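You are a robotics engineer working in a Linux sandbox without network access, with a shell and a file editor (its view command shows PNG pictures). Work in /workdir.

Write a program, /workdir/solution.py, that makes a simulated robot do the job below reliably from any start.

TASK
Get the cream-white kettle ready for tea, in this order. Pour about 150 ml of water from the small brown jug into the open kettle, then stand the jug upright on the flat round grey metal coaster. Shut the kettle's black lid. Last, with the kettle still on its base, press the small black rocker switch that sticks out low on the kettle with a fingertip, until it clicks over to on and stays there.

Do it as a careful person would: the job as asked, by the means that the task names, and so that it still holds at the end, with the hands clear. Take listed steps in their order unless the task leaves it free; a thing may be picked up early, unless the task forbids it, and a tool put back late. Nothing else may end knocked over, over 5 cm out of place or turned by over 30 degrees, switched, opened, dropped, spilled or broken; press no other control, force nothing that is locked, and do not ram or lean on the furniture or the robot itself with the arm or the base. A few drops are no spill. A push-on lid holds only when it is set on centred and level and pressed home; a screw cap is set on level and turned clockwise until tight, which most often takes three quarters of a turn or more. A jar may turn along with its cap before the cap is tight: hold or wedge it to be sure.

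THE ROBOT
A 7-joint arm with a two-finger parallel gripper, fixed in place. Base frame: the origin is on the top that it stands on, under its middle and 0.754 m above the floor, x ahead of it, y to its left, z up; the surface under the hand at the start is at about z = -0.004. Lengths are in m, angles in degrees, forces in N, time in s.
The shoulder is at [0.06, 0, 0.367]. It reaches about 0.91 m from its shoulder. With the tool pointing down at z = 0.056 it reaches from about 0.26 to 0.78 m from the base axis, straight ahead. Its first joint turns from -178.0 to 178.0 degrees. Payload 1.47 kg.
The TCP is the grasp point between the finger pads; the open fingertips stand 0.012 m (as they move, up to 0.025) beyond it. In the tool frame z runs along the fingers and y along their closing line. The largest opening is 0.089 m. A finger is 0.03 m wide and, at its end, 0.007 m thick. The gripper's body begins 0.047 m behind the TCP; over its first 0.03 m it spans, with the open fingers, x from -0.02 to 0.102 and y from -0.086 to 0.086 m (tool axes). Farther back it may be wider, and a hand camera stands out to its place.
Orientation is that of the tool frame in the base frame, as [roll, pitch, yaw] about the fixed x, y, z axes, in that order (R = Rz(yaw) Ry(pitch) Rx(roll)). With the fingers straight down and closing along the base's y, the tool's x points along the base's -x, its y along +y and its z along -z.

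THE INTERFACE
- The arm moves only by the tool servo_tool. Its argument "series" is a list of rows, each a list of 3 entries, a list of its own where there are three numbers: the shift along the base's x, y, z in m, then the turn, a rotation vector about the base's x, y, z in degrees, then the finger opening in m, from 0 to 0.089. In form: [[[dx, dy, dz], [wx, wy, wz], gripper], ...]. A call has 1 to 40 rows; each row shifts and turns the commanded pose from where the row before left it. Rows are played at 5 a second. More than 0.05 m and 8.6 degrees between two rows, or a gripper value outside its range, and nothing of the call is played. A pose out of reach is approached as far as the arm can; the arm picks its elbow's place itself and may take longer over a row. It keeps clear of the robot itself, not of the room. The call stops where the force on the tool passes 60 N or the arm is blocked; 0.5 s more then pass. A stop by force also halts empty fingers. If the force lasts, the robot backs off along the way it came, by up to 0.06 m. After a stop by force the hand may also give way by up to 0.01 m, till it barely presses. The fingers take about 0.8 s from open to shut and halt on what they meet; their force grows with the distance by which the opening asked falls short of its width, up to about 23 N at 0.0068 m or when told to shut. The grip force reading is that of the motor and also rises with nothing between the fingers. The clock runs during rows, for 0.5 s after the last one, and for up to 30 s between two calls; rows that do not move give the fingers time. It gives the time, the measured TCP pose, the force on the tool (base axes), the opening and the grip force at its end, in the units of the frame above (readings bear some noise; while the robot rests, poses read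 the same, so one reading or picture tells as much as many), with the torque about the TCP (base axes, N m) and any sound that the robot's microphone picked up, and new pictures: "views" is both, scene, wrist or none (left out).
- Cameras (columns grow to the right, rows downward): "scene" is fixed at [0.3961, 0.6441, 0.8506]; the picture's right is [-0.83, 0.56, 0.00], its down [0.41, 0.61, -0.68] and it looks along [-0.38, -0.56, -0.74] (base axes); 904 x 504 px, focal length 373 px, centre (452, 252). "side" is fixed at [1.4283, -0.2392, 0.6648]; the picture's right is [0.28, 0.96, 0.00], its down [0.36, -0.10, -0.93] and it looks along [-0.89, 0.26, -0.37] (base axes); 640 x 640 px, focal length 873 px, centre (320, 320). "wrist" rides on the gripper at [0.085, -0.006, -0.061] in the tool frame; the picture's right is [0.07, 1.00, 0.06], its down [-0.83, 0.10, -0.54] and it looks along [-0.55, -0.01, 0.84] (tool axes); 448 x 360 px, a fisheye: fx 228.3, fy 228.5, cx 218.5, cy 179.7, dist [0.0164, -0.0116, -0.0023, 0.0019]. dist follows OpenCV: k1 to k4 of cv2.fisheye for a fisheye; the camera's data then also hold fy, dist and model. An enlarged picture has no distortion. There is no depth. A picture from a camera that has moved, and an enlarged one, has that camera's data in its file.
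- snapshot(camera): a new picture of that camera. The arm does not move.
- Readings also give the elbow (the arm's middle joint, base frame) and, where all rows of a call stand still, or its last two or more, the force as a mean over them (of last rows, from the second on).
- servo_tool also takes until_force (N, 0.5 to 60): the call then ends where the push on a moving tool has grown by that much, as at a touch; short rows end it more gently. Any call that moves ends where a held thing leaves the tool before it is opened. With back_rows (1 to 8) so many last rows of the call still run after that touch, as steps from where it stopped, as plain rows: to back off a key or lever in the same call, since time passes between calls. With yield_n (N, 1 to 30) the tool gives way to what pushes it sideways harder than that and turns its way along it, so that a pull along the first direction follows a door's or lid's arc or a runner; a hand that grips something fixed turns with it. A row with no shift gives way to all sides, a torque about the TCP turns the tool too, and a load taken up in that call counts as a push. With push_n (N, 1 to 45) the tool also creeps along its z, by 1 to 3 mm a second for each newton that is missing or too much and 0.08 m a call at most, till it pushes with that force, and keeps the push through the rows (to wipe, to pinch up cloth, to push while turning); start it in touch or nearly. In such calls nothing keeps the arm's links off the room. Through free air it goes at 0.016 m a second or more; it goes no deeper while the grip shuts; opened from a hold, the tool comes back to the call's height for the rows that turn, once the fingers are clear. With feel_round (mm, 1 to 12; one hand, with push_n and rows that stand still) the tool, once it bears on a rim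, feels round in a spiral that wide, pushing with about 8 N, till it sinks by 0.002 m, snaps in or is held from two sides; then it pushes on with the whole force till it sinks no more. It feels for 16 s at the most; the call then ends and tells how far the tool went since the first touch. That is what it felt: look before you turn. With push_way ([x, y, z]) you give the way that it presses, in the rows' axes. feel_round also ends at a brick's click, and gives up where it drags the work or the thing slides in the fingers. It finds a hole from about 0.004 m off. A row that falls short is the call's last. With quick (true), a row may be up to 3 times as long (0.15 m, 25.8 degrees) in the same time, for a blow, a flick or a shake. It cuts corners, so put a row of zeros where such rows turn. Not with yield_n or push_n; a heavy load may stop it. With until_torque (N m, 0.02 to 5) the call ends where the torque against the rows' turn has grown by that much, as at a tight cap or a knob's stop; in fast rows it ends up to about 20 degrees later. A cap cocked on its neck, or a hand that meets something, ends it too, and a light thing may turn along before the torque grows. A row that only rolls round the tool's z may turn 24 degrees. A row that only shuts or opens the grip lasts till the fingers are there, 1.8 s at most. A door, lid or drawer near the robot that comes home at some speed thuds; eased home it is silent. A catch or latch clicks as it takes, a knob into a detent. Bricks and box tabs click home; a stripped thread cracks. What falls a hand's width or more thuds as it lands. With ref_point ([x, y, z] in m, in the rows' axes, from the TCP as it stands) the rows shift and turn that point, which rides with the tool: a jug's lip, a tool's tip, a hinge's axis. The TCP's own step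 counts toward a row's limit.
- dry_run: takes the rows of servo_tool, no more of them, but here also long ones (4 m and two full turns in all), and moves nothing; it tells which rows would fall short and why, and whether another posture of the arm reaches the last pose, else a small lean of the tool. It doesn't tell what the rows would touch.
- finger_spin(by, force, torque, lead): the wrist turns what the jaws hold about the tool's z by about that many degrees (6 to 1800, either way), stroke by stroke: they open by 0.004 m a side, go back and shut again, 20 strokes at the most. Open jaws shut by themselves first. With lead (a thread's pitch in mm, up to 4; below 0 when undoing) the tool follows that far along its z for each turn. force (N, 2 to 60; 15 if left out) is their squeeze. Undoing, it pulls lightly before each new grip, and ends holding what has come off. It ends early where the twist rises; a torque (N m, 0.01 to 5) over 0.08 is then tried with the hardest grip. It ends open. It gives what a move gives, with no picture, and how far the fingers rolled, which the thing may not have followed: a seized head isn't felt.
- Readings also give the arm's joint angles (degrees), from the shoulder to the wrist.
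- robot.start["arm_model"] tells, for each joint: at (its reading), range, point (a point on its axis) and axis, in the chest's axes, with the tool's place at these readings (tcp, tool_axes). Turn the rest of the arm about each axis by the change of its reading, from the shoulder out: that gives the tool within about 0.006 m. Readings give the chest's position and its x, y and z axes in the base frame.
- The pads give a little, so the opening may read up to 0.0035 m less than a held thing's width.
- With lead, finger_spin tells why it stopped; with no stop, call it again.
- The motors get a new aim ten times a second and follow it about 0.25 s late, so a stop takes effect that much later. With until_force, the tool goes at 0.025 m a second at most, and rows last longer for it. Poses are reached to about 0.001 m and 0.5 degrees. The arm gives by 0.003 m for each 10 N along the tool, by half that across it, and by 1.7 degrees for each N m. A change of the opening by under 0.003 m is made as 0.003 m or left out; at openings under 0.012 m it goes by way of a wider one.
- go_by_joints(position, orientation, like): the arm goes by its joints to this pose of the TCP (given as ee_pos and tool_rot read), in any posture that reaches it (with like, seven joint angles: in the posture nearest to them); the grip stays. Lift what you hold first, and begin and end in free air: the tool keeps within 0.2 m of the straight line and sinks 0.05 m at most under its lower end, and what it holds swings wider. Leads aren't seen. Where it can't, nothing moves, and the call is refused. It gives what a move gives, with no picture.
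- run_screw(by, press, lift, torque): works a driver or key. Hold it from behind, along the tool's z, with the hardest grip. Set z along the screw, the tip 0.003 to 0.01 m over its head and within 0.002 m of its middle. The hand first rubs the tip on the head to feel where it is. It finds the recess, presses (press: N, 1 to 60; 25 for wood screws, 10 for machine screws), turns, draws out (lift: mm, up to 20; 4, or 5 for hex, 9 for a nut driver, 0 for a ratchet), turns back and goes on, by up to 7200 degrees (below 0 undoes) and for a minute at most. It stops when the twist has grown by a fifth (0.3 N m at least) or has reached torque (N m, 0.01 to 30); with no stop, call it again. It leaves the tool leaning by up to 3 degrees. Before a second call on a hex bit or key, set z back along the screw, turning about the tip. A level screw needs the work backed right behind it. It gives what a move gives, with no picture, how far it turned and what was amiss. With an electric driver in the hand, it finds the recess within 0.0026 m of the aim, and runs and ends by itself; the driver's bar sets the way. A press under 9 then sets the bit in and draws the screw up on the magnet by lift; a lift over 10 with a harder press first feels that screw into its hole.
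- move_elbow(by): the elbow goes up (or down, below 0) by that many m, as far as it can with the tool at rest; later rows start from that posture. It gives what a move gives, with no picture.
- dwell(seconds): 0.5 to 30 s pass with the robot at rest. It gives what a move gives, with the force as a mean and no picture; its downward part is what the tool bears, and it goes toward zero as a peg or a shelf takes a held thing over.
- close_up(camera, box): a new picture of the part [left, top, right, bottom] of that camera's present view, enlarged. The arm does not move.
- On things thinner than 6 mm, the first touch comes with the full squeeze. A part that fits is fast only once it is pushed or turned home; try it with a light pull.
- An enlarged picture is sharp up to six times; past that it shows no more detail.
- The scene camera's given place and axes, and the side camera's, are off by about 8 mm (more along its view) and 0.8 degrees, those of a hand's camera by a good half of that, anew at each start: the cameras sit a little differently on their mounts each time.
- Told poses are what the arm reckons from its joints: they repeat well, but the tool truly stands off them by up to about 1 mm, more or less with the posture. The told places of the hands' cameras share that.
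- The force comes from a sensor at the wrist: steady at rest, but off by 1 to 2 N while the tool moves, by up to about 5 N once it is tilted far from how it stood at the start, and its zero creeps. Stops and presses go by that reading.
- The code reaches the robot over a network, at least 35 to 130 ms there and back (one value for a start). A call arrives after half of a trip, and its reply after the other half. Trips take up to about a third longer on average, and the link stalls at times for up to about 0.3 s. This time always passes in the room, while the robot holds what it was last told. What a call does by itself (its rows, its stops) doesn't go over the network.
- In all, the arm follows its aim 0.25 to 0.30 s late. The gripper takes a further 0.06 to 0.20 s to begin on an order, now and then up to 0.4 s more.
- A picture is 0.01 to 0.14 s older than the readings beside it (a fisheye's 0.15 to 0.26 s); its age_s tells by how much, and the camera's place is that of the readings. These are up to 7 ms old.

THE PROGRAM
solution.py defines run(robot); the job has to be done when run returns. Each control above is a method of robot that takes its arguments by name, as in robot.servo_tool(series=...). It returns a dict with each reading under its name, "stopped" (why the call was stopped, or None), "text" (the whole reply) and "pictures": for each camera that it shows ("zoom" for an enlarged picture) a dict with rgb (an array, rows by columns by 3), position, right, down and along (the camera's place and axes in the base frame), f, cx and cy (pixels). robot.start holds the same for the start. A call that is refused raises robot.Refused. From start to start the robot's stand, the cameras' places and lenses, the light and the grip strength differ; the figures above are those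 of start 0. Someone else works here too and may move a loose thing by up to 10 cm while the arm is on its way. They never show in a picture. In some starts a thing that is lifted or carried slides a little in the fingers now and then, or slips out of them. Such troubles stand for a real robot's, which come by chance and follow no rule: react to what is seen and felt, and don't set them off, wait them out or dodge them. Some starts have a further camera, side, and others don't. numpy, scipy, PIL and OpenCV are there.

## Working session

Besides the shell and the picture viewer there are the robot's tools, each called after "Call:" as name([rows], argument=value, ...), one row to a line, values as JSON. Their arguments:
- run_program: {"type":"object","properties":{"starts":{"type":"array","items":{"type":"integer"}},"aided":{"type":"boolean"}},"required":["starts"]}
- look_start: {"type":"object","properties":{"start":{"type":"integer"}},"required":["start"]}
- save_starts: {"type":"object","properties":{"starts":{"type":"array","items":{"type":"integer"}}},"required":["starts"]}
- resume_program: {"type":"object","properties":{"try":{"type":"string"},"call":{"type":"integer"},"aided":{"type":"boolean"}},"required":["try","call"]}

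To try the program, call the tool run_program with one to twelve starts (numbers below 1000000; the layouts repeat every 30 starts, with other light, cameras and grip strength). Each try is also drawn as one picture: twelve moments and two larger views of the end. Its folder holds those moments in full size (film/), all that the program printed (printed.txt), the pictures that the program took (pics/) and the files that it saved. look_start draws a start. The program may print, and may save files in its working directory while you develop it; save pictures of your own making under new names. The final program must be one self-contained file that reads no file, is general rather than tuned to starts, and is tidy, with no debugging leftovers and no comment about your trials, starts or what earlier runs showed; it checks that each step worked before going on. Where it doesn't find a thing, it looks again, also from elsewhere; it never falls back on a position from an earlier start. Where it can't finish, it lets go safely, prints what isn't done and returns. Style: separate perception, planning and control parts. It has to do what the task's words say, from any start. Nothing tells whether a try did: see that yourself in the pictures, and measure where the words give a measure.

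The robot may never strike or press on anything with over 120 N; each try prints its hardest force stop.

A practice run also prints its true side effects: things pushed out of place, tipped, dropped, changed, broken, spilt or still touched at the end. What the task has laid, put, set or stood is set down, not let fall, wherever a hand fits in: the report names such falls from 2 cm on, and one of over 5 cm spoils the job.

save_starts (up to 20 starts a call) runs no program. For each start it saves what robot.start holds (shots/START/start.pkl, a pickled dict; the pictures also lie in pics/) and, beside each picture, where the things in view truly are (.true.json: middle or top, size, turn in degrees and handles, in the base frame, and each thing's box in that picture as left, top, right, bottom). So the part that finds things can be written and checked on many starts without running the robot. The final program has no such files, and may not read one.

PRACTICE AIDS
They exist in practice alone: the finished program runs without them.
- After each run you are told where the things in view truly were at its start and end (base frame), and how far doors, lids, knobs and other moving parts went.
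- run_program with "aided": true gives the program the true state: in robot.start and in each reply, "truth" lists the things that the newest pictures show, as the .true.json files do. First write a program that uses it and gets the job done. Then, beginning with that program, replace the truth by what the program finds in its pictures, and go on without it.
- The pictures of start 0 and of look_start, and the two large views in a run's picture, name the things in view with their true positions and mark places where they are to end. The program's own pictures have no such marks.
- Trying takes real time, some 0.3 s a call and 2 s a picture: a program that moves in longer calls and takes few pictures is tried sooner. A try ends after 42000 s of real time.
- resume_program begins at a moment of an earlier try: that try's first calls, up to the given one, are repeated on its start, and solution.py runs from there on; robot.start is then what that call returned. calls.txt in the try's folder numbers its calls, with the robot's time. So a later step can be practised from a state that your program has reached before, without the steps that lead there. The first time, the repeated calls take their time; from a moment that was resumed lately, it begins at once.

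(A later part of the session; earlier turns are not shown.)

```bash
cd /workdir; cat src/a_head.py src/c_plan.py
```

```text
"""Get the kettle ready for tea: pour from the jug, stand the jug on its coaster,
shut the kettle's lid and press its switch.

Lengths are in m, angles in degrees, forces in N and volumes in ml.
"""
from dataclasses import dataclass, field, replace
from itertools import product

import cv2
import numpy as np
from scipy.interpolate import PchipInterpolator
from scipy.ndimage import gaussian_filter1d, map_coordinates, maximum_filter
from scipy.optimize import brentq, least_squares
from scipy.spatial.distance import cdist
from scipy.spatial.transform import Rotation

# ======================================================================================
# Geometry, and the shapes of the things
# ======================================================================================

UP = np.array([0.0, 0.0, 1.0])
SHOULDER = np.array([0.06, 0.0, 0.367])

# The hand, in the tool's frame. FINGERTIP is a corner of the end of the shut fingers.
HAND_CAMERA = np.array([0.088, 0.0, -0.062])
FINGERTIP = np.array([0.015, 0.007, 0.025])
WIDE_OPEN = 0.089

# The jug, from the middle of its foot, x toward its handle. Profiles are (radius, height).
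JUG_HEIGHT, JUG_RIM, JUG_WALL, JUG_FLOOR = 0.111, 0.045, 0.0033, 0.005
JUG_PROFILE = np.array([(0.035, 0.0), (0.0435, 0.017), (0.048, 0.038), (0.044, 0.062),
                        (0.0395, 0.088), (JUG_RIM, JUG_HEIGHT)])
JUG_HANDLE = np.array([(0.046, 0.0925), (0.066, 0.091), (0.075, 0.086), (0.0795, 0.077),
                       (0.079, 0.052), (0.074, 0.043), (0.066, 0.039), (0.054, 0.037)])
JUG_NECK_CURVE = 0.11

# The kettle, from the table under its axis, x toward its spout.
KETTLE_HEIGHT, KETTLE_RIM = 0.211, 0.061
KETTLE_FOOT, KETTLE_FOOT_HEIGHT = 0.077, 0.030
BASE_RADIUS, BASE_HEIGHT = 0.089, 0.024
SPOUT_REACH = 0.078
KETTLE_HANDLE = np.array([(-0.066, 0.195), (-0.105, 0.193), (-0.121, 0.175),
                          (-0.121, 0.085), (-0.108, 0.066), (-0.078, 0.063)])
KETTLE_HANDLE_TUBE = 0.011
HINGE = np.array([-0.0615, 0.0, 0.215])
LID_RADIUS, LID_OPEN = 0.060, 82.0
KNOB_ALONG, KNOB_HEIGHT = 0.074, 0.031
SWITCH_BEARING = 120.0
SWITCH_PIVOT = (0.072, 0.039)
SWITCH_STEM = ((0.004, 0.027), (-0.005, 0.005), (-0.003, 0.003))
SWITCH_PADDLE = ((0.027, 0.054), (-0.013, 0.013), (-0.0035, 0.0035))

COASTER_RADIUS, COASTER_HEIGHT = 0.05, 0.004


def unit(v):
    return v / np.linalg.norm(v, axis=-1, keepdims=True)


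def heading(angle):
    """The level unit vector(s) at these angles from the x axis."""
    a = np.radians(angle)
    return np.stack([np.cos(a), np.sin(a), np.zeros_like(a)], axis=-1)


def bearing(v):
    return float(np.degrees(np.arctan2(v[1], v[0])))


def turn(axis, angle):
    return Rotation.from_rotvec(np.asarray(axis) * angle, degrees=True).as_matrix()


def ring(radius, height, count=24):
    return radius * heading(np.arange(count) * 360.0 / count) + height * UP


def ball(centre, radius):
    """Points all round a ball."""
    return centre + radius * unit(np.array([v for v in product((-1, 0, 1), repeat=3) if any(v)]))


def upright_curve(pairs, count):
    """Evenly spaced points on a line of (x, z) pairs."""
    run = np.r_[0, np.cumsum(np.linalg.norm(np.diff(pairs, axis=0), axis=1))]
    at = np.linspace(0, run[-1], count)
    return np.c_[np.interp(at, run, pairs[:, 0]), np.zeros(count), np.interp(at, run, pairs[:, 1])]


jug_radius = PchipInterpolator(JUG_PROFILE[:, 1], JUG_PROFILE[:, 0])


def jug_skin():
    return np.vstack([ring(radius, height, 16) for radius, height in JUG_PROFILE])


def jug_content(level, tilt=0.0):
    """The water in a jug that leans so far, where it stands so high up the lower wall."""
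    heights, step = np.linspace(JUG_FLOOR, JUG_HEIGHT, 1000, retstep=True)
    radii = jug_radius(heights) - JUG_WALL
    shore = jug_radius(level) - JUG_WALL - (level - heights) / np.tan(np.radians(tilt + 1e-6))
    cut = np.clip(shore / radii, -1, 1)
    return float(1e6 * step * np.sum(radii ** 2 * (np.arccos(cut) - cut * np.sqrt(1 - cut ** 2))))


@dataclass
class Pose:
    p: np.ndarray
    R: np.ndarray

    def apply(self, points):
        return self.p + np.asarray(points) @ self.R.T

    def __matmul__(self, other):
        return Pose(self.apply(other.p), self.R @ other.R)

    def inverse(self):
        return Pose(-self.p @ self.R, self.R.T)

    def shifted(self, by):
        return Pose(self.p + by, self.R)

    def raised_to(self, z):
        return self.shifted(UP * max(0.0, z - self.p[2]))

    def change_to(self, other):
        """The shift and the rotation vector, in base axes, that lead to the other pose."""
        return other.p - self.p, Rotation.from_matrix(other.R @ self.R.T).as_rotvec(degrees=True)

    def steps_to(self, other, step, swing):
        """Poses on the straight way to the other pose, at most so far apart."""
        shift, twist = self.change_to(other)
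        count = int(np.ceil(max(1, np.linalg.norm(shift) / step, np.linalg.norm(twist) / swing)))
        return [Pose(self.p + shift * t, turn(twist, t) @ self.R)
                for t in np.arange(1, count + 1) / count]


@dataclass(eq=False)
class Thing:
    """Something that stands upright."""
    foot: np.ndarray
    yaw: float = 0.0
    size: float = 1.0

    @property
    def pose(self):
        return Pose(self.foot, turn(UP, self.yaw))

    def at(self, points):
        return self.pose.apply(self.size * np.asarray(points))


def poses_along(start, poses, step, swing):
    """Close-set poses on the straight ways from the start through the given poses."""
    return [pose for a, b in zip([start, *poses], poses) for pose in a.steps_to(b, step, swing)]


def lid_pose(angle):
    """The lid in the kettle's frame: x from the hinge across it, z out of its top."""
    return Pose(HINGE, turn([0, -1, 0], angle))


def switch_pose():
    """The switch, while off, in the kettle's frame: x from its pivot along the paddle."""
    return Pose(heading(SWITCH_BEARING) * SWITCH_PIVOT[0] + UP * SWITCH_PIVOT[1],
                turn(UP, SWITCH_BEARING))


def hand_balls(opening):
    """The hand and wrist as balls (x, y, z, radius) in the tool's frame, the fingers first."""
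    half = opening / 2
    pairs = [(0, 0.003 + half, 0.008, 0.016), (0, 0.013 + half, -0.025, 0.018),
             (0, 0.047 + 0.43 * half, -0.054, 0.02), (-0.005, 0.02, -0.11, 0.042)]
    return np.array([(x, side * y, z, r) for x, y, z, r in pairs for side in (-1, 1)]
                    + [(0.092, 0, -0.075, 0.03), (0.055, 0, -0.11, 0.03), (0, 0, -0.16, 0.047),
                       (0, 0, -0.2, 0.047), (0, 0, -0.247, 0.05)])


# ======================================================================================
# Planning
# ======================================================================================

MARGIN = 0.007
CARES = (1.0, 0.25)
LINK_RADIUS = 0.055
JOINT_SLACK, LEAST_BEND = (10, 10, 10, 3, 10, 10, 10), 18
CLUTTER_HEIGHT, FREE_AROUND = 0.26, 0.27
TRAVEL_HEIGHTS = (0.0, 0.28, 0.34, 0.40, 0.46)
GRIP_RADIUS, GRIP_HEIGHT, GRIP_LEAN = 0.039, 0.081, 5.5
HOVER = 0.03
POISED_TILT = 40.0
WEIR_TILT_PER_ML = 0.044

# Obstacles are posts with rounded corners: x, y, half their sides, corner radius, top.
ROBOT_STAND = [(0.0, 0.046, 0.14, 0.174, 0.0, 0.10), (0.06, 0.0, 0.0, 0.0, 0.06, 0.43),
               (-0.09, 0.17, 0.0, 0.0, 0.03, 1.5)]


def carried(pose, balls):
    return np.c_[pose.apply(balls[:, :3]), balls[:, 3]]


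def jug_balls(size):
    points = size * np.vstack([jug_skin(), upright_curve(JUG_HANDLE, 6)])
    return np.c_[points, np.zeros(len(points))]


class Room:
    """The obstacles. The table is taken to be cluttered, except around the things at hand."""

    def __init__(self, scene, without=()):
        posts = list(ROBOT_STAND)

        def stand(thing, shapes):
            for x, y, radius, top in shapes:
                x, y, top = thing.at([x, y, top])
                posts.append((x, y, 0.0, 0.0, radius * thing.size, top))

        if scene.kettle:
            heights = np.linspace(KETTLE_FOOT_HEIGHT, KETTLE_HEIGHT, 7)[1:]
            radii = np.linspace(KETTLE_FOOT, KETTLE_RIM, 7)[:-1]
            stand(scene.kettle, [(0, 0, radius, top) for radius, top in zip(radii, heights)]
                  + [(x, 0, 0.013, z + KETTLE_HANDLE_TUBE) for x, z in KETTLE_HANDLE[:3]]
                  + [(SPOUT_REACH - 0.02, 0, 0.02, KETTLE_HEIGHT)]
                  + [(0, 0, BASE_RADIUS, BASE_HEIGHT)])
        if scene.kettle and "lid" not in without:
            lid = np.vstack([ring(LID_RADIUS - 0.007, 0, 32) + [LID_RADIUS, 0, 0],
                             [KNOB_ALONG, 0, KNOB_HEIGHT - 0.007]])
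            stand(scene.kettle, [(x, y, 0.007, z + 0.007)
                                 for x, y, z in lid_pose(max(scene.lid_angles)).apply(lid)])
        if scene.jug and "jug" not in without:
            stand(scene.jug, [(0, 0, 0.048, JUG_HEIGHT), (0.07, 0, 0.016, 0.1)])
        self.posts, self.table = np.array(posts), scene.table
        self.free = [thing.foot for thing in (scene.kettle, scene.jug, scene.coaster) if thing]
        if scene.kettle:
            self.free.append(scene.kettle.at(switch_pose().p))

    def clearance(self, balls):
        """The least gap between the balls and the posts."""
        outside = np.abs(balls[:, None, :2] - self.posts[:, :2]) - self.posts[:, 2:4]
        aside = np.linalg.norm(np.maximum(outside, 0), axis=-1) - self.posts[:, 4]
        above = balls[:, None, 2] - self.posts[:, 5]
        gaps = np.hypot(np.maximum(aside, 0), np.maximum(above, 0)).min(axis=1)
        return float((gaps - balls[:, 3]).min())

    def headroom(self, balls):
        """The least gap between the balls and the table, or what may stand on it."""
        floor = np.full(len(balls), self.table + CLUTTER_HEIGHT)
        for place in self.free:
            floor[np.linalg.norm(balls[:, :2] - place[:2], axis=1) < FREE_AROUND] = self.table
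        return float((balls[:, 2] - balls[:, 3] - floor).min())


class Kinematics:
    def __init__(self, start):
        model, chest = start["arm_model"], np.array(start["chest position"])
        self.zero, self.limits = np.array(model["at"]), np.array(model["range"])
        self.points, self.axes = chest + model["point"], unit(np.array(model["axis"]))
        self.tool = Pose(chest + model["tcp"], np.array(model["tool_axes"]).T)

    def forward(self, joints):
        """The tool's pose, and a point and the axis of each joint."""
        swings = turn(self.axes * (joints - self.zero)[:, None], 1)
        link, points, axes = Pose(np.zeros(3), np.eye(3)), [], []
        for point, axis, swing in zip(self.points, self.axes, swings):
            points.append(link.apply(point))
            axes.append(link.R @ axis)
            link = link @ Pose(point - swing @ point, swing)
        return link @ self.tool, np.array(points), np.array(axes)

    def solve(self, pose, joints):
        """The joint angles that reach the pose with the least change, or None."""
        for _ in range(30):
            tool, points, axes = self.forward(joints)
            shift, twist = tool.change_to(pose)
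            error = np.r_[shift, 0.3 * np.radians(twist)]
            if np.linalg.norm(error) < 0.001:
                return joints
            rates = np.vstack([np.cross(axes, tool.p - points).T, 0.3 * axes.T])
            step = np.degrees(rates.T @ np.linalg.solve(rates @ rates.T + 1e-4 * np.eye(6), error))
            joints = joints + step * min(1, 20 / np.abs(step).max())
        return None

    def leeway(self, joints):
        """How far the joints are from their limits, as a share of how far they should be."""
        slack = np.minimum(joints - self.limits[:, 0], self.limits[:, 1] - joints)
        return min(*(slack / JOINT_SLACK), joints[3] / LEAST_BEND)

    def postures(self, pose):
        """Ways to hold the pose, from the elbow straight up to the elbow well to one side."""
        facing = bearing(pose.apply([0, 0, -0.25]) - SHOULDER)
        roll = (facing - bearing(pose.R[:, 0]) + 180) % 360 - 180
        seeds = [np.array([facing - swivel, 0, swivel, 90, 0, 80, roll])
                 for swivel in (0, 35, -35, 70, -70)]
        solved = [self.solve(pose, seed) for seed in seeds]
        return [joints for joints in solved if joints is not None]


@dataclass
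class Router:
    """Finds ways for the arm, its hand and perhaps a load, with this share of the margins."""
    kinematics: Kinematics
    hand: np.ndarray
    load: np.ndarray
    care: float

    def is_clear(self, joints, room):
        tool, points, axes = self.kinematics.forward(joints)
        hand, elbow, wrist = carried(tool, self.hand), points[3], points[5]
        upper_arm = np.linspace(points[1], points[2], 6)
        links = np.vstack([upper_arm[-1], elbow + np.outer([-0.04, 0.04], axes[3]),
                           np.linspace(wrist - 0.33 * axes[4], wrist, 7),
                           wrist + np.outer([-0.035, 0.035], axes[5])])
        balls = np.vstack([hand, np.c_[links, np.full(len(links), LINK_RADIUS)]])
        gaps = [room.clearance(balls), room.headroom(balls), elbow[2] - SHOULDER[2] - 0.1,
                (cdist(hand[:, :3], upper_arm) - hand[:, 3:]).min() - LINK_RADIUS]
        if self.load is not None:
            gaps.append(room.clearance(carried(tool, self.load)))
        return min(min(gaps) / MARGIN, self.kinematics.leeway(joints)) > self.care

    def rehearse(self, joints, poses, room):
        """The joint angles after going straight through the poses, or None if it can't."""
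        if joints is None:
            return None
        for pose in poses_along(self.kinematics.forward(joints)[0], poses, 0.025, 10):
            joints = self.kinematics.solve(pose, joints)
            if joints is None or not self.is_clear(joints, room):
                return None
        return joints

    def approaches(self, joints, here, work, room, work_room):
        """Ways up, across and down to the work's first pose, from where it can be done."""
        floor = max(here.p[2], work[0].p[2])
        for height in sorted({max(height, floor) for height in TRAVEL_HEIGHTS}):
            way = [here.raised_to(height), work[0].raised_to(height), work[0]]
            if self.rehearse(self.rehearse(joints, way, room), work[1:], work_room) is not None:
                yield way

    def change_of_posture(self, joints, here, work, room, work_room):
        """A pose to rise to, one high above the work, and joint angles that suit it; or None."""
        high, above = (pose.raised_to(TRAVEL_HEIGHTS[-1]) for pose in (here, work[0]))
        lenient = replace(self, care=CARES[-1])
        for goal in self.kinematics.postures(above):
            if not any(self.approaches(goal, above, work, room, work_room)):
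                continue
            for roll, outward in product((0, 60, -60), (0, -0.1, 0.1, 0.2)):
                start = Pose(high.p + outward * heading(bearing(high.p - SHOULDER)),
                             turn(UP, roll) @ high.R)
                risen = lenient.rehearse(joints, [start], room)
                if risen is not None and all(lenient.is_clear(between, room)
                                             for between in np.linspace(risen, goal, 15)):
                    return start, above, goal
        return None


def hand_axes(yaw, lean=0.0):
    """Fingers down and the camera toward the yaw; a lean swings the fingertips that way."""
    return turn(UP, yaw) @ turn([0, -1, 0], lean) @ np.diag([1.0, -1.0, -1.0])


def viewpoints(place, height, slant, yaw):
    """Poses from which the hand's camera sees a place; with a slant, it stands beyond it."""
    for swing in (0, 30, -30, 60, -60, 180):
        eye = place + height * (UP + np.tan(np.radians(slant)) * heading(yaw + swing))
        axes = hand_axes(yaw + swing, max(0, 12 - slant))
        yield Pose(eye - axes @ HAND_CAMERA, axes)


@dataclass
class Grasp:
    """A pinch on the jug's neck from above, so far round from its handle, the camera on one side.

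    The fingers lean a little, so that the outer one lies along the jug's shoulder.
    """
    angle: float
    side: int
    higher: float = 0.0

    def tool_pose(self, jug):
        way, lean = jug.yaw + self.angle, GRIP_LEAN - np.degrees(self.higher / JUG_NECK_CURVE)
        return Pose(jug.at(heading(self.angle) * GRIP_RADIUS + (GRIP_HEIGHT + self.higher) * UP),
                    turn(heading(way - 90), lean) @ hand_axes(way + 90 * self.side))


GRASPS = [Grasp(-side * angle, side)
          for side in (-1, 1) for angle in (60, -60, 95, -95, 130, -130)]


@dataclass
class Hold:
    """The jug in the hand: its pose in the tool's frame, as it is and as it looks."""
    grasp: Grasp
    pose: Pose
    seen: Pose

    @property
    def slide(self):
        return self.pose.inverse().p[2] - GRIP_HEIGHT

    def standing(self, foot, yaw):
        """The tool's pose when the jug stands upright there."""
        return Pose(foot, turn(UP, yaw)) @ self.pose.inverse()

    def pouring(self, kettle, way, tilt):
        """The tool's pose when the jug leans so far, its lip over the kettle's mouth."""
        toward = heading(kettle.yaw + way)
        over = np.interp(tilt, [0, 30, 50, 60, 75, 90], [0.135, 0.11, 0.072, 0.058, 0.038, 0.03])
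        target = kettle.at([0.018, 0, KETTLE_HEIGHT + 0.002 + over]) - 0.008 * toward
        lip = JUG_HEIGHT * UP - JUG_RIM * heading(self.grasp.angle)
        axes = turn(np.cross(UP, toward), tilt) @ turn(UP, kettle.yaw + way - bearing(lip))
        return Pose(target - axes @ lip, axes) @ self.pose.inverse()


def picking(grasp, jug):
    """The hold that a grasp gives, and the poses before, at and after it."""
    at = grasp.tool_pose(jug)
    held = at.inverse() @ jug.pose
    return Hold(grasp, held, held), [at.shifted(0.08 * UP), at, at.shifted(HOVER * UP)]


def deepest_watchable(grasp, jug, view, tool):
    """The grasp, just so much higher up the neck that the hand's camera sees the jug's lip."""
    for higher in np.linspace(0, 0.008, 9):
        grasp = replace(grasp, higher=higher)
        if lip_in_sight(view, tool, picking(grasp, jug)[0].pose, jug.size):
            break
    return grasp


def pouring_ways(grasp):
    """Directions to pour in, from the spout's: across the kettle, past its open lid."""
    return [way * grasp.side for way in (90, 105, 75, -90, -105)]


def tilt_that_leaves(volume, size):
    """The tilt after which so much stays in the jug; water has to stand over the lip to run."""
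    def excess(tilt):
        kept = max(jug_content(level, tilt) for level in np.linspace(0.08, JUG_HEIGHT, 16))
        return kept * size ** 3 - volume

    return WEIR_TILT_PER_ML * volume + (brentq(excess, 5, 95) if excess(95) < 0 else 95)


def standing_yaws(jug):
    return jug.yaw + np.array([0, -30, 30, -60, 60, -90, 90, -135, 135])


def lid_sweep(kettle, yaw):
    """Poses in which the shut fingers come down behind the lid's knob and push it over."""
    axes, ahead = hand_axes(kettle.yaw + yaw), heading(kettle.yaw)
    front = np.abs(ahead @ axes)[:2] @ FINGERTIP[:2]
    arc = [Pose(kettle.at(lid_pose(angle).apply([0.068, 0, 0.027])) - front * ahead
                + UP * (FINGERTIP[2] - np.interp(angle, [25, 55], [-0.008, 0.007])), axes)
           for angle in np.linspace(LID_OPEN, 25, 12)]
    behind = arc[0].shifted(-0.015 * ahead)
    return [behind.shifted(0.07 * UP), behind] + arc


def lid_press(kettle, yaw):
    """The pose in which the shut fingers touch the knob of the shut lid."""
    knob = kettle.at(lid_pose(0).apply([KNOB_ALONG, 0, KNOB_HEIGHT]))
    return Pose(knob + FINGERTIP[2] * UP, hand_axes(kettle.yaw + yaw))


def switch_touch(kettle, axes):
    """The pose in which the lowest part of the fingertip touches the switch's paddle."""
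    corners = np.array(list(product((-1, 1), (-1, 1), (1,)))) * FINGERTIP @ axes.T
    lowest = np.average(corners, axis=0, weights=np.exp(-corners[:, 2] / 0.003))
    lowest[2] = corners[:, 2].min()
    paddle = switch_pose().apply([np.mean(SWITCH_PADDLE[0]) + 0.002, 0, max(SWITCH_PADDLE[2])])
    return Pose(kettle.at(paddle) - lowest, axes)


def switch_stroke(kettle, axes):
    """Poses from a look at the paddle, along the fingers to just over it, and through it."""
    touch = switch_touch(kettle, axes)
    return [touch.shifted(0.025 * UP - 0.04 * axes[:, 2]), touch.shifted(0.012 * UP),
            touch.shifted(-0.012 * UP)]


def switch_attitudes(kettle, room):
    """The tool's axes for pressing the switch: roomy ones first, and of those the upright."""
    outward, hand, rated = kettle.yaw + SWITCH_BEARING, hand_balls(0), []
    for lean, way, yaw in product(range(10, 60, 8), range(-90, 91, 10), range(0, 360, 15)):
        axes = turn(heading(outward + way + 90), lean) @ hand_axes(outward + yaw)
        balls = carried(switch_stroke(kettle, axes)[-1], hand)
        gap = min(room.clearance(balls[2:]), room.clearance(balls[:2]) + 0.01,
                  room.headroom(balls[2:]))
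        if gap > CARES[-1] * MARGIN:
            rated.append((min(gap, 0.024) - 0.0001 * lean, axes))
    return [axes for _, axes in sorted(rated, key=lambda entry: -entry[0])]
```

```bash
cd /workdir; cat src/d_ctrl.py
```

```text
# ======================================================================================
# Control
# ======================================================================================

WANTED, SHORT_BY, OVER_BY = 150.0, 22.0, 35.0
AJAR, PINCHED = 0.04, 0.01
FIRM_SLIDE, LEAST_WEIGHT = 0.014, 1.0
CENTRED = 0.013
LID_FORCES = (10, 20, 32, 46)
SWITCH_FORCE, SWITCH_TRAVEL = 44, 0.016
ATTEMPTS, SEARCHES = 5, 2

# A little water runs off sooner than much, so the first topping up is less steep than the pour.
EXTRA_TILTS = (0, -1.2, 1, 3)
POURING_ROWS = 9

# Paces: the longest shift and the widest turn of one row.
BRISK, CARRYING, STEADY = (0.035, 8), (0.026, 8), (0.015, 4)
GENTLE, CREEP = (0.005, 2), (0.002, 1)


class Trouble(Exception):
    """A step went wrong, and has to be begun anew or given up."""


class Missing(Trouble):
    """A thing is nowhere to be seen."""


class Arm:
    """The robot's controls, in terms of poses."""

    def __init__(self, robot):
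        self.robot, self.reading = robot, robot.start
        self.opening, self.clicks = WIDE_OPEN, 0

    @property
    def pose(self):
        axes = Rotation.from_euler("xyz", self.reading["tool_rot"], degrees=True).as_matrix()
        return Pose(np.array(self.reading["ee_pos"]), axes)

    @property
    def joints(self):
        return np.array(self.reading["joint angles"])

    @property
    def width(self):
        return self.reading["gripper_width"]

    @property
    def upward_force(self):
        return self.reading["contact_force"][2]

    def _take(self, reply):
        """Keep a move's readings, and tell whether it was stopped."""
        self.reading = reply
        self.clicks += "click" in str(reply.get("heard"))
        if "out of reach" in reply["text"]:
            raise Trouble("a pose was out of reach")
        return bool(reply["stopped"])

    def _rows(self, poses):
        changes = [a.change_to(b) for a, b in zip([self.pose, *poses], poses)]
        return [[shift.tolist(), twist.tolist(), self.opening] for shift, twist in changes]

    def reaches(self, poses):
        return "fall short" not in self.robot.dry_run(series=self._rows(poses))["text"]

    def feel(self, poses, pace, force=None):
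        """Go through the poses; tell whether something, or this much force, stopped the arm."""
        rows = self._rows(poses_along(self.pose, poses, *pace))
        guard = {"until_force": force} if force else {}
        return any(self._take(self.robot.servo_tool(series=rows[first:first + 40], **guard))
                   for first in range(0, len(rows), 40))

    def move(self, poses, pace, force=None):
        if self.feel(poses, pace, force):
            raise Trouble(f"the arm {self.reading['stopped']}")

    def rise(self, by):
        """Go straight up, and on again if a thing that has left the fingers stops the move."""
        goal = self.pose.shifted(by * UP)
        if self.feel([goal], STEADY):
            self.feel([goal], STEADY)

    def swing(self, start, goal, joints):
        """Go to the start, and from there by the joints; tell whether the robot would."""
        self.move([start], BRISK)
        angles = Rotation.from_matrix(goal.R).as_euler("xyz", degrees=True)
        try:
            reply = self.robot.go_by_joints(position=goal.p.tolist(), orientation=angles.tolist(),
                                            like=joints.tolist())
        except self.robot.Refused:
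            return False
        if self._take(reply):
            raise Trouble(f"the arm {reply['stopped']}")
        return True

    def grip(self, opening):
        if opening != self.opening:
            self.opening = opening
            self._take(self.robot.servo_tool(series=[[[0, 0, 0], [0, 0, 0], opening]] * 2))

    def picture(self):
        """A picture of the hand's camera, once the arm has come to rest."""
        self._take(self.robot.dwell(seconds=0.5))
        return self.robot.snapshot(camera="wrist")["pictures"]["wrist"]

    def close_up(self, box):
        return self.robot.close_up(camera="wrist", box=box)["pictures"]["zoom"]


class Job:
    """The steps of the job. Each begins by looking, so that it can be begun again."""

    def __init__(self, robot):
        self.arm, self.scene, self.kinematics = Arm(robot), Scene(), Kinematics(robot.start)
        self.first_views = [View(picture) for picture in robot.start["pictures"].values()]
        self.finders = [self.find_kettle, self.find_coaster, self.find_jug]
        self.kettle_views, self.water_views = [], []
        self.hold = None
        self.water_at_first = None
        self.flaws = []

    # ---- getting about

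    def travel(self, works, touching=None):
        """Go to where the first feasible of the (choice, poses) begins; return its choice."""
        arm, gone = self.arm, ["jug"] if self.hold else []
        hand = hand_balls(max(arm.opening, arm.width))
        load = carried(self.hold.pose, jug_balls(self.scene.jug.size)) if self.hold else None
        rooms = Room(self.scene, gone), Room(self.scene, gone + [touching])
        swings = 0 if self.hold else 3
        for care, (choice, work) in product(CARES, works):
            router = Router(self.kinematics, hand, load, care)
            if self.go_straight(router, work, rooms):
                return choice
            change = swings and router.change_of_posture(arm.joints, arm.pose, work, *rooms)
            if change:
                swings -= 1
                if arm.swing(*change) and self.go_straight(router, work, rooms):
                    return choice
        raise Trouble("the arm has no clear way there")

    def go_straight(self, router, work, rooms):
        for way in router.approaches(self.arm.joints, self.arm.pose, work, *rooms):
            if self.arm.reaches(way + work[1:]):
                self.arm.move(way, CARRYING if self.hold else BRISK)
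                return True
        return False

    # ---- looking

    def look(self):
        view = View(self.arm.picture(), self.arm.pose.R, self.scene.mount)
        for *centre, radius in carried(self.arm.pose, hand_balls(self.arm.width)[:6]):
            view.disregard(ball(centre, radius))
        return view

    def look_at(self, place, height, slant, swing=0):
        poses = viewpoints(place, height, slant, bearing(place - SHOULDER) + swing)
        self.travel((pose, [pose]) for pose in poses)
        return self.look()

    def find(self, finders, near):
        """Look over the table, there and then elsewhere, till each finder has its thing."""
        near = np.array([near[0], near[1], self.scene.table])
        under_shoulder = SHOULDER * [1, 1, 0] + self.scene.table * UP
        places = [near, *(near + ring(0.16, 0, 4)),
                  *(under_shoulder + 0.38 * heading(np.array([0, -45, 45, -90, 90])))]
        for place in filter(within_reach, places):
            try:
                overview = self.look_at(place, 0.55, -4)
                finders = [finder for finder in finders if not finder(overview, place)]
            except Trouble:
                continue
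            if not finders:
                return
        raise Missing("a thing was not found")

    def find_kettle(self, overview, middle):
        return any(self.study_kettle(guess, [overview]) for lid in self.scene.lid_angles
                   for guess in find_kettles([overview], middle, 0.45, lid)[:2])

    def study_kettle(self, guess, views):
        """See from close by whether the kettle is there, and just how it stands."""
        views = views + [self.look_at(guess.foot, 0.48, 12)]
        fits = [(fit_kettle(views, guess, lid), lid) for lid in self.scene.lid_angles]
        kettle, lid = max(fits, key=lambda fit: kettle_likeness(views[-1], *fit))
        found = kettle_shows(views[-1], kettle, lid)
        if found:
            self.scene.kettle, self.kettle_views = kettle, views
        return found

    def find_coaster(self, overview, middle):
        scene, known = self.scene, self.scene.coaster
        if known and coaster_shows(self.look_at(known.foot, 0.3, 20), known):
            return True
        place = find_coaster([overview], middle, 0.42, [scene.kettle] if scene.kettle else [])
        if place is None:
            return False
        coaster = RoundThing(place, edge=(COASTER_RADIUS, COASTER_HEIGHT))
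        found = (scene.confirm(coaster, sight_coaster(overview, place)) and scene.confirm(
            coaster, sight_coaster(self.look_at(coaster.foot, 0.44, 12), coaster.foot)))
        if found:
            scene.coaster = coaster
        return found

    def find_jug(self, overview, middle):
        scene, place = self.scene, find_jug([overview], middle, 0.3)
        if place is None or not scene.kettle:
            return False
        on_coaster = scene.coaster and np.linalg.norm(place - scene.coaster.foot) < COASTER_RADIUS
        jug = RoundThing(place, lift=COASTER_HEIGHT if on_coaster else 0.0)
        return scene.confirm(jug, sight_jug_rim(overview, place)) and self.study_jug(jug)

    def study_jug(self, jug):
        """Look into the jug from three sides, which tells its place, handle and water."""
        self.scene.jug, self.water_views = jug, []
        for height, slant, swing in ((0.26, 15, 0), (0.28, -14, 90), (0.27, 14, 90)):
            view = self.look_at(jug.foot, height, slant, swing)
            if not self.scene.confirm(jug, sight_jug_rim(view, jug.foot)):
                return False
            mouth = view.box(jug.at(ring(1.3 * JUG_RIM, JUG_HEIGHT)))
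            self.water_views.append(view.enlarged(self.arm.close_up(mouth)))
        jug.yaw = find_handle([rim.view for rim in jug.sightings], jug)
        return True

    def water_in_jug(self):
        jug = self.scene.jug
        levels = [water_level(view, jug) for view in self.water_views]
        levels = np.array([level for level in levels if level is not None])
        agreeing = levels[np.abs(levels - np.median(levels)) < 0.003] if len(levels) else []
        if len(agreeing) < 2:
            raise Trouble("the water in the jug could not be made out")
        return jug_content(np.mean(agreeing)) * jug.size ** 3

    # ---- handling the jug

    def pick_up_jug(self, errands):
        """Take the jug by a grasp that suits one of errands(hold), each a list of poses."""
        arm, jug = self.arm, self.scene.jug
        room, balls = Room(self.scene, ["jug"]), jug_balls(jug.size)

        def works():
            for grasp in GRASPS:
                hold, poses = picking(grasp, jug)
                for errand in errands(hold):
                    swept = np.vstack([carried(pose @ hold.pose, balls) for pose in errand])
                    if room.clearance(swept) > 1.5 * MARGIN:
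                        yield grasp, poses + [poses[-1].raised_to(errand[0].p[2])] + errand

        arm.grip(AJAR)
        grasp = self.travel(works(), touching="jug")
        view = self.look()
        if not self.scene.confirm(jug, sight_jug_rim(view, jug.foot)):
            raise Trouble("the jug isn't where it was")
        jug.yaw = find_handle([rim.view for rim in jug.sightings], jug)
        hold, (above, at, _) = picking(deepest_watchable(grasp, jug, view, arm.pose), jug)
        arm.move([above, at.shifted(0.06 * UP)], STEADY)
        arm.move([at], GENTLE, force=5)
        unloaded = arm.upward_force
        arm.grip(0.0)
        hold.seen = fit_held_jug(self.look(), arm.pose, hold.pose, jug.size)
        if (hold.seen is None or np.linalg.norm(hold.seen.p - hold.pose.p) > 0.009
                or abs(arm.width - PINCHED) > 0.004):
            raise Trouble("the fingers didn't shut on the jug as they should")
        self.hold = hold
        arm.move([arm.pose.shifted(HOVER * UP)], GENTLE)
        self.check_hold(FIRM_SLIDE)
        if unloaded - arm.upward_force < LEAST_WEIGHT:
            raise Trouble("the hand doesn't bear the jug")

    def check_hold(self, most_slide=np.inf):
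        """See how the jug has slid in the fingers, and allow for that. Returns the view."""
        hold, view = self.hold, self.look()
        seen = fit_held_jug(view, self.arm.pose, hold.seen, self.scene.jug.size)
        if seen is not None:
            hold.pose, hold.seen = seen @ hold.seen.inverse() @ hold.pose, seen
        if seen is None or hold.slide > most_slide:
            raise Trouble("the jug has slipped")
        disregard_jug(view, self.arm.pose @ seen, self.scene.jug.size)
        return view

    def carry_jug_over(self, foot):
        """Bring the jug to hover upright over a place; return how it is turned there."""
        poses = ((yaw, self.hold.standing(foot, yaw)) for yaw in standing_yaws(self.scene.jug))
        return self.travel((yaw, [pose.shifted(HOVER * UP), pose]) for yaw, pose in poses)

    def set_jug_down(self, foot, yaw):
        """Lower the hovering jug till it stands, let go, and note where it is."""
        standing = self.hold.standing(foot, yaw)
        self.arm.move([standing.shifted(0.01 * UP)], GENTLE)
        if not self.arm.feel([standing.shifted(-0.012 * UP)], CREEP, force=3.5):
            raise Trouble("the jug met nothing to stand on")
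        self.scene.jug = RoundThing(foot, yaw, self.scene.jug.size,
                                    lift=foot[2] - self.scene.table)
        self.release()

    def release(self):
        self.arm.grip(AJAR)
        self.hold = None
        self.arm.rise(0.08)

    def tip_jug(self, tilt):
        """Fetch the jug, tip it so far over the kettle and bring it upright again."""
        arm, scene = self.arm, self.scene

        def arc(hold, way, first, last, count=7):
            return [hold.pouring(scene.kettle, way, t) for t in np.linspace(first, last, count)]

        self.pick_up_jug(lambda hold: [arc(hold, way, 0, tilt) for way in pouring_ways(hold.grasp)])
        hold = self.hold
        way = self.travel((way, arc(hold, way, 0, tilt)) for way in pouring_ways(hold.grasp))
        if not base_shows(self.check_hold(FIRM_SLIDE), scene.kettle):
            raise Trouble("the kettle isn't where it was")
        try:
            arm.move(arc(hold, way, 0, POISED_TILT), CARRYING)
            self.check_hold(FIRM_SLIDE)
            down = arc(hold, way, POISED_TILT, tilt, POURING_ROWS)
            arm.move(down + down[-1:] * POURING_ROWS + down[::-1], CARRYING)
        finally:
            leaning = np.degrees(np.arccos(min((arm.pose @ hold.pose).R[2, 2], 1)))
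            arm.move(arc(hold, way, leaning, 0), CARRYING)
        self.check_hold()

    def put_jug_on_coaster(self):
        """Stand the held jug on the coaster, and look into it there."""
        scene, top = self.scene, self.scene.coaster.at(COASTER_HEIGHT * UP)
        yaw = self.carry_jug_over(top)
        if not coaster_shows(self.check_hold(), scene.coaster):
            raise Trouble("the coaster isn't where it was")
        self.set_jug_down(top, yaw)
        if not self.study_jug(scene.jug):
            raise Trouble("the jug isn't where it was stood")

    def free_hand(self):
        """Stand down whatever is held, and take the hand up and away."""
        arm, scene = self.arm, self.scene
        if self.hold and arm.width > 0.002:
            try:
                if arm.pose.p[2] > self.hold.standing(scene.jug.foot, 0).p[2] + 0.3 * HOVER:
                    self.carry_jug_over(scene.jug.foot + HOVER * UP)
            finally:
                arm.feel([arm.pose.shifted((scene.table - arm.pose.p[2]) * UP)], CREEP, force=3.5)
                self.release()
        elif scene.jug and np.linalg.norm(arm.pose.p - scene.jug.at(GRIP_HEIGHT * UP)) < 0.075:
            arm.grip(AJAR)
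        self.hold = None
        arm.rise(float(np.clip(TRAVEL_HEIGHTS[-1] - arm.pose.p[2], 0, 0.1)))

    # ---- the steps

    def survey(self):
        """Find the things that the rest of the job needs."""
        ahead, jug = np.array([0.4, 0.0, 0.0]), self.scene.jug
        near = jug.foot if jug else find_jug(self.first_views, 0.5 * ahead, 0.8)
        self.find(self.finders, ahead if near is None else near)

    def pour_water(self):
        """Pour by the jug's tilt, then read off its level what has left it."""
        water = self.water_in_jug()
        self.water_at_first = self.water_at_first or water
        to_stay = self.water_at_first - WANTED
        for steeper in EXTRA_TILTS:
            if water < to_stay + SHORT_BY:
                break
            self.tip_jug(tilt_that_leaves(to_stay, self.scene.jug.size) + steeper)
            self.put_jug_on_coaster()
            water = self.water_in_jug()
        poured = self.water_at_first - water
        print(f"Poured about {poured:.0f} ml.")
        if abs(poured - WANTED) > OVER_BY:
            self.flaws.append(f"pour about {WANTED:.0f} ml (it was {poured:.0f} ml)")

    def stand_jug_on_coaster(self):
        """A pour ends with the jug on the coaster; after a mishap, it has to be taken there."""
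        scene = self.scene
        if scene.jug_to_coaster() > CENTRED:
            self.pick_up_jug(lambda hold: [[hold.standing(scene.coaster.at(height * UP), yaw)
                                            for height in (0.22, 0)]
                                           for yaw in standing_yaws(scene.jug)])
            self.put_jug_on_coaster()
        if scene.jug_to_coaster() > CENTRED:
            raise Trouble("the jug doesn't stand on the middle of the coaster")
        self.finders = [self.find_kettle]

    def shut_lid(self):
        """Push the lid over by its knob, then press the knob till the catch takes."""
        arm, scene = self.arm, self.scene
        if not self.study_kettle(scene.kettle, self.kettle_views):
            raise Trouble("the kettle isn't where it was")
        arm.grip(0.0)
        yaw = self.travel(((yaw, lid_sweep(scene.kettle, yaw) + [lid_press(scene.kettle, yaw)])
                           for yaw in (0, 30, -30, 60, -60, 90, -90)), touching="lid")
        sweep, touch = lid_sweep(scene.kettle, yaw), lid_press(scene.kettle, yaw)
        clicks, unloaded, scene.lid_angles = arm.clicks, arm.upward_force, (LID_OPEN, 0)
        arm.move(sweep[1:2], GENTLE, force=6)
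        arm.move(sweep[2:] + [touch.shifted(0.018 * UP)], GENTLE, force=12)
        for force in LID_FORCES:
            missing = force - (arm.upward_force - unloaded)
            if missing > 2 and arm.clicks == clicks:
                arm.feel([touch.shifted(-0.025 * UP)], CREEP, missing)
        pressed_home = arm.upward_force - unloaded > 35 and arm.pose.p[2] < touch.p[2] + 0.008
        arm.rise(0.05)
        if arm.clicks == clicks and not pressed_home:
            raise Trouble("the lid didn't click home")
        scene.lid_angles = (0,)

    def press_switch(self):
        """Press the paddle bit by bit till it clicks. If it stays on, it can't click again."""
        arm, scene = self.arm, self.scene
        arm.grip(0.0)
        axes = self.travel((axes, switch_stroke(scene.kettle, axes))
                           for axes in switch_attitudes(scene.kettle, Room(scene)))
        lookout, view = arm.pose, self.look()
        if kettle_likeness(view, scene.kettle, 0) < 0.1:
            raise Trouble("the kettle isn't where it was")
        touch = switch_touch(fit_switch(view, scene.kettle), axes)
        over, clicks, unloaded = touch.shifted(0.012 * UP), arm.clicks, arm.upward_force
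        arm.move([over], GENTLE, force=6)
        arm.feel([touch.shifted(-0.004 * UP)], CREEP, force=6)
        while (arm.clicks == clicks and arm.upward_force - unloaded < SWITCH_FORCE
               and arm.pose.p[2] > touch.p[2] - SWITCH_TRAVEL):
            arm.move([arm.pose.shifted(-0.0018 * UP)], CREEP)
        pressed, clicked = arm.pose, arm.clicks > clicks
        arm.move([over], GENTLE)
        clicks = arm.clicks
        arm.feel([pressed], CREEP, force=6)
        gave_way = arm.pose.p[2] < pressed.p[2] + 0.004
        arm.move([over, lookout], STEADY)
        if not (clicked and gave_way) or arm.clicks > clicks:
            raise Trouble("the switch didn't click over and stay on")
        arm.rise(0.1)


def persevere(job, step):
    """Try a step, looking things over anew after a mishap. Tells whether it got done."""
    mishaps, troubles = (Trouble, job.arm.robot.Refused), []
    while len(troubles) < ATTEMPTS and troubles.count(Missing) < SEARCHES:
        try:
            if troubles or not job.scene.jug:
                job.survey()
            step()
            return True
        except mishaps as mishap:
            troubles.append(type(mishap))
            print(f"Mishap: {mishap}.")
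        try:
            job.free_hand()
        except mishaps as mishap:
            print(f"While letting go: {mishap}.")
    return False


def run(robot):
    job = Job(robot)
    steps = {"pour the water": job.pour_water,
             "stand the jug on the coaster": job.stand_jug_on_coaster,
             "shut the lid": job.shut_lid,
             "press the switch": job.press_switch}
    undone = list(steps)
    while undone and persevere(job, steps[undone[0]]):
        undone.pop(0)
    print("Not done: " + "; ".join(job.flaws + undone) if job.flaws or undone else "All done.")
```

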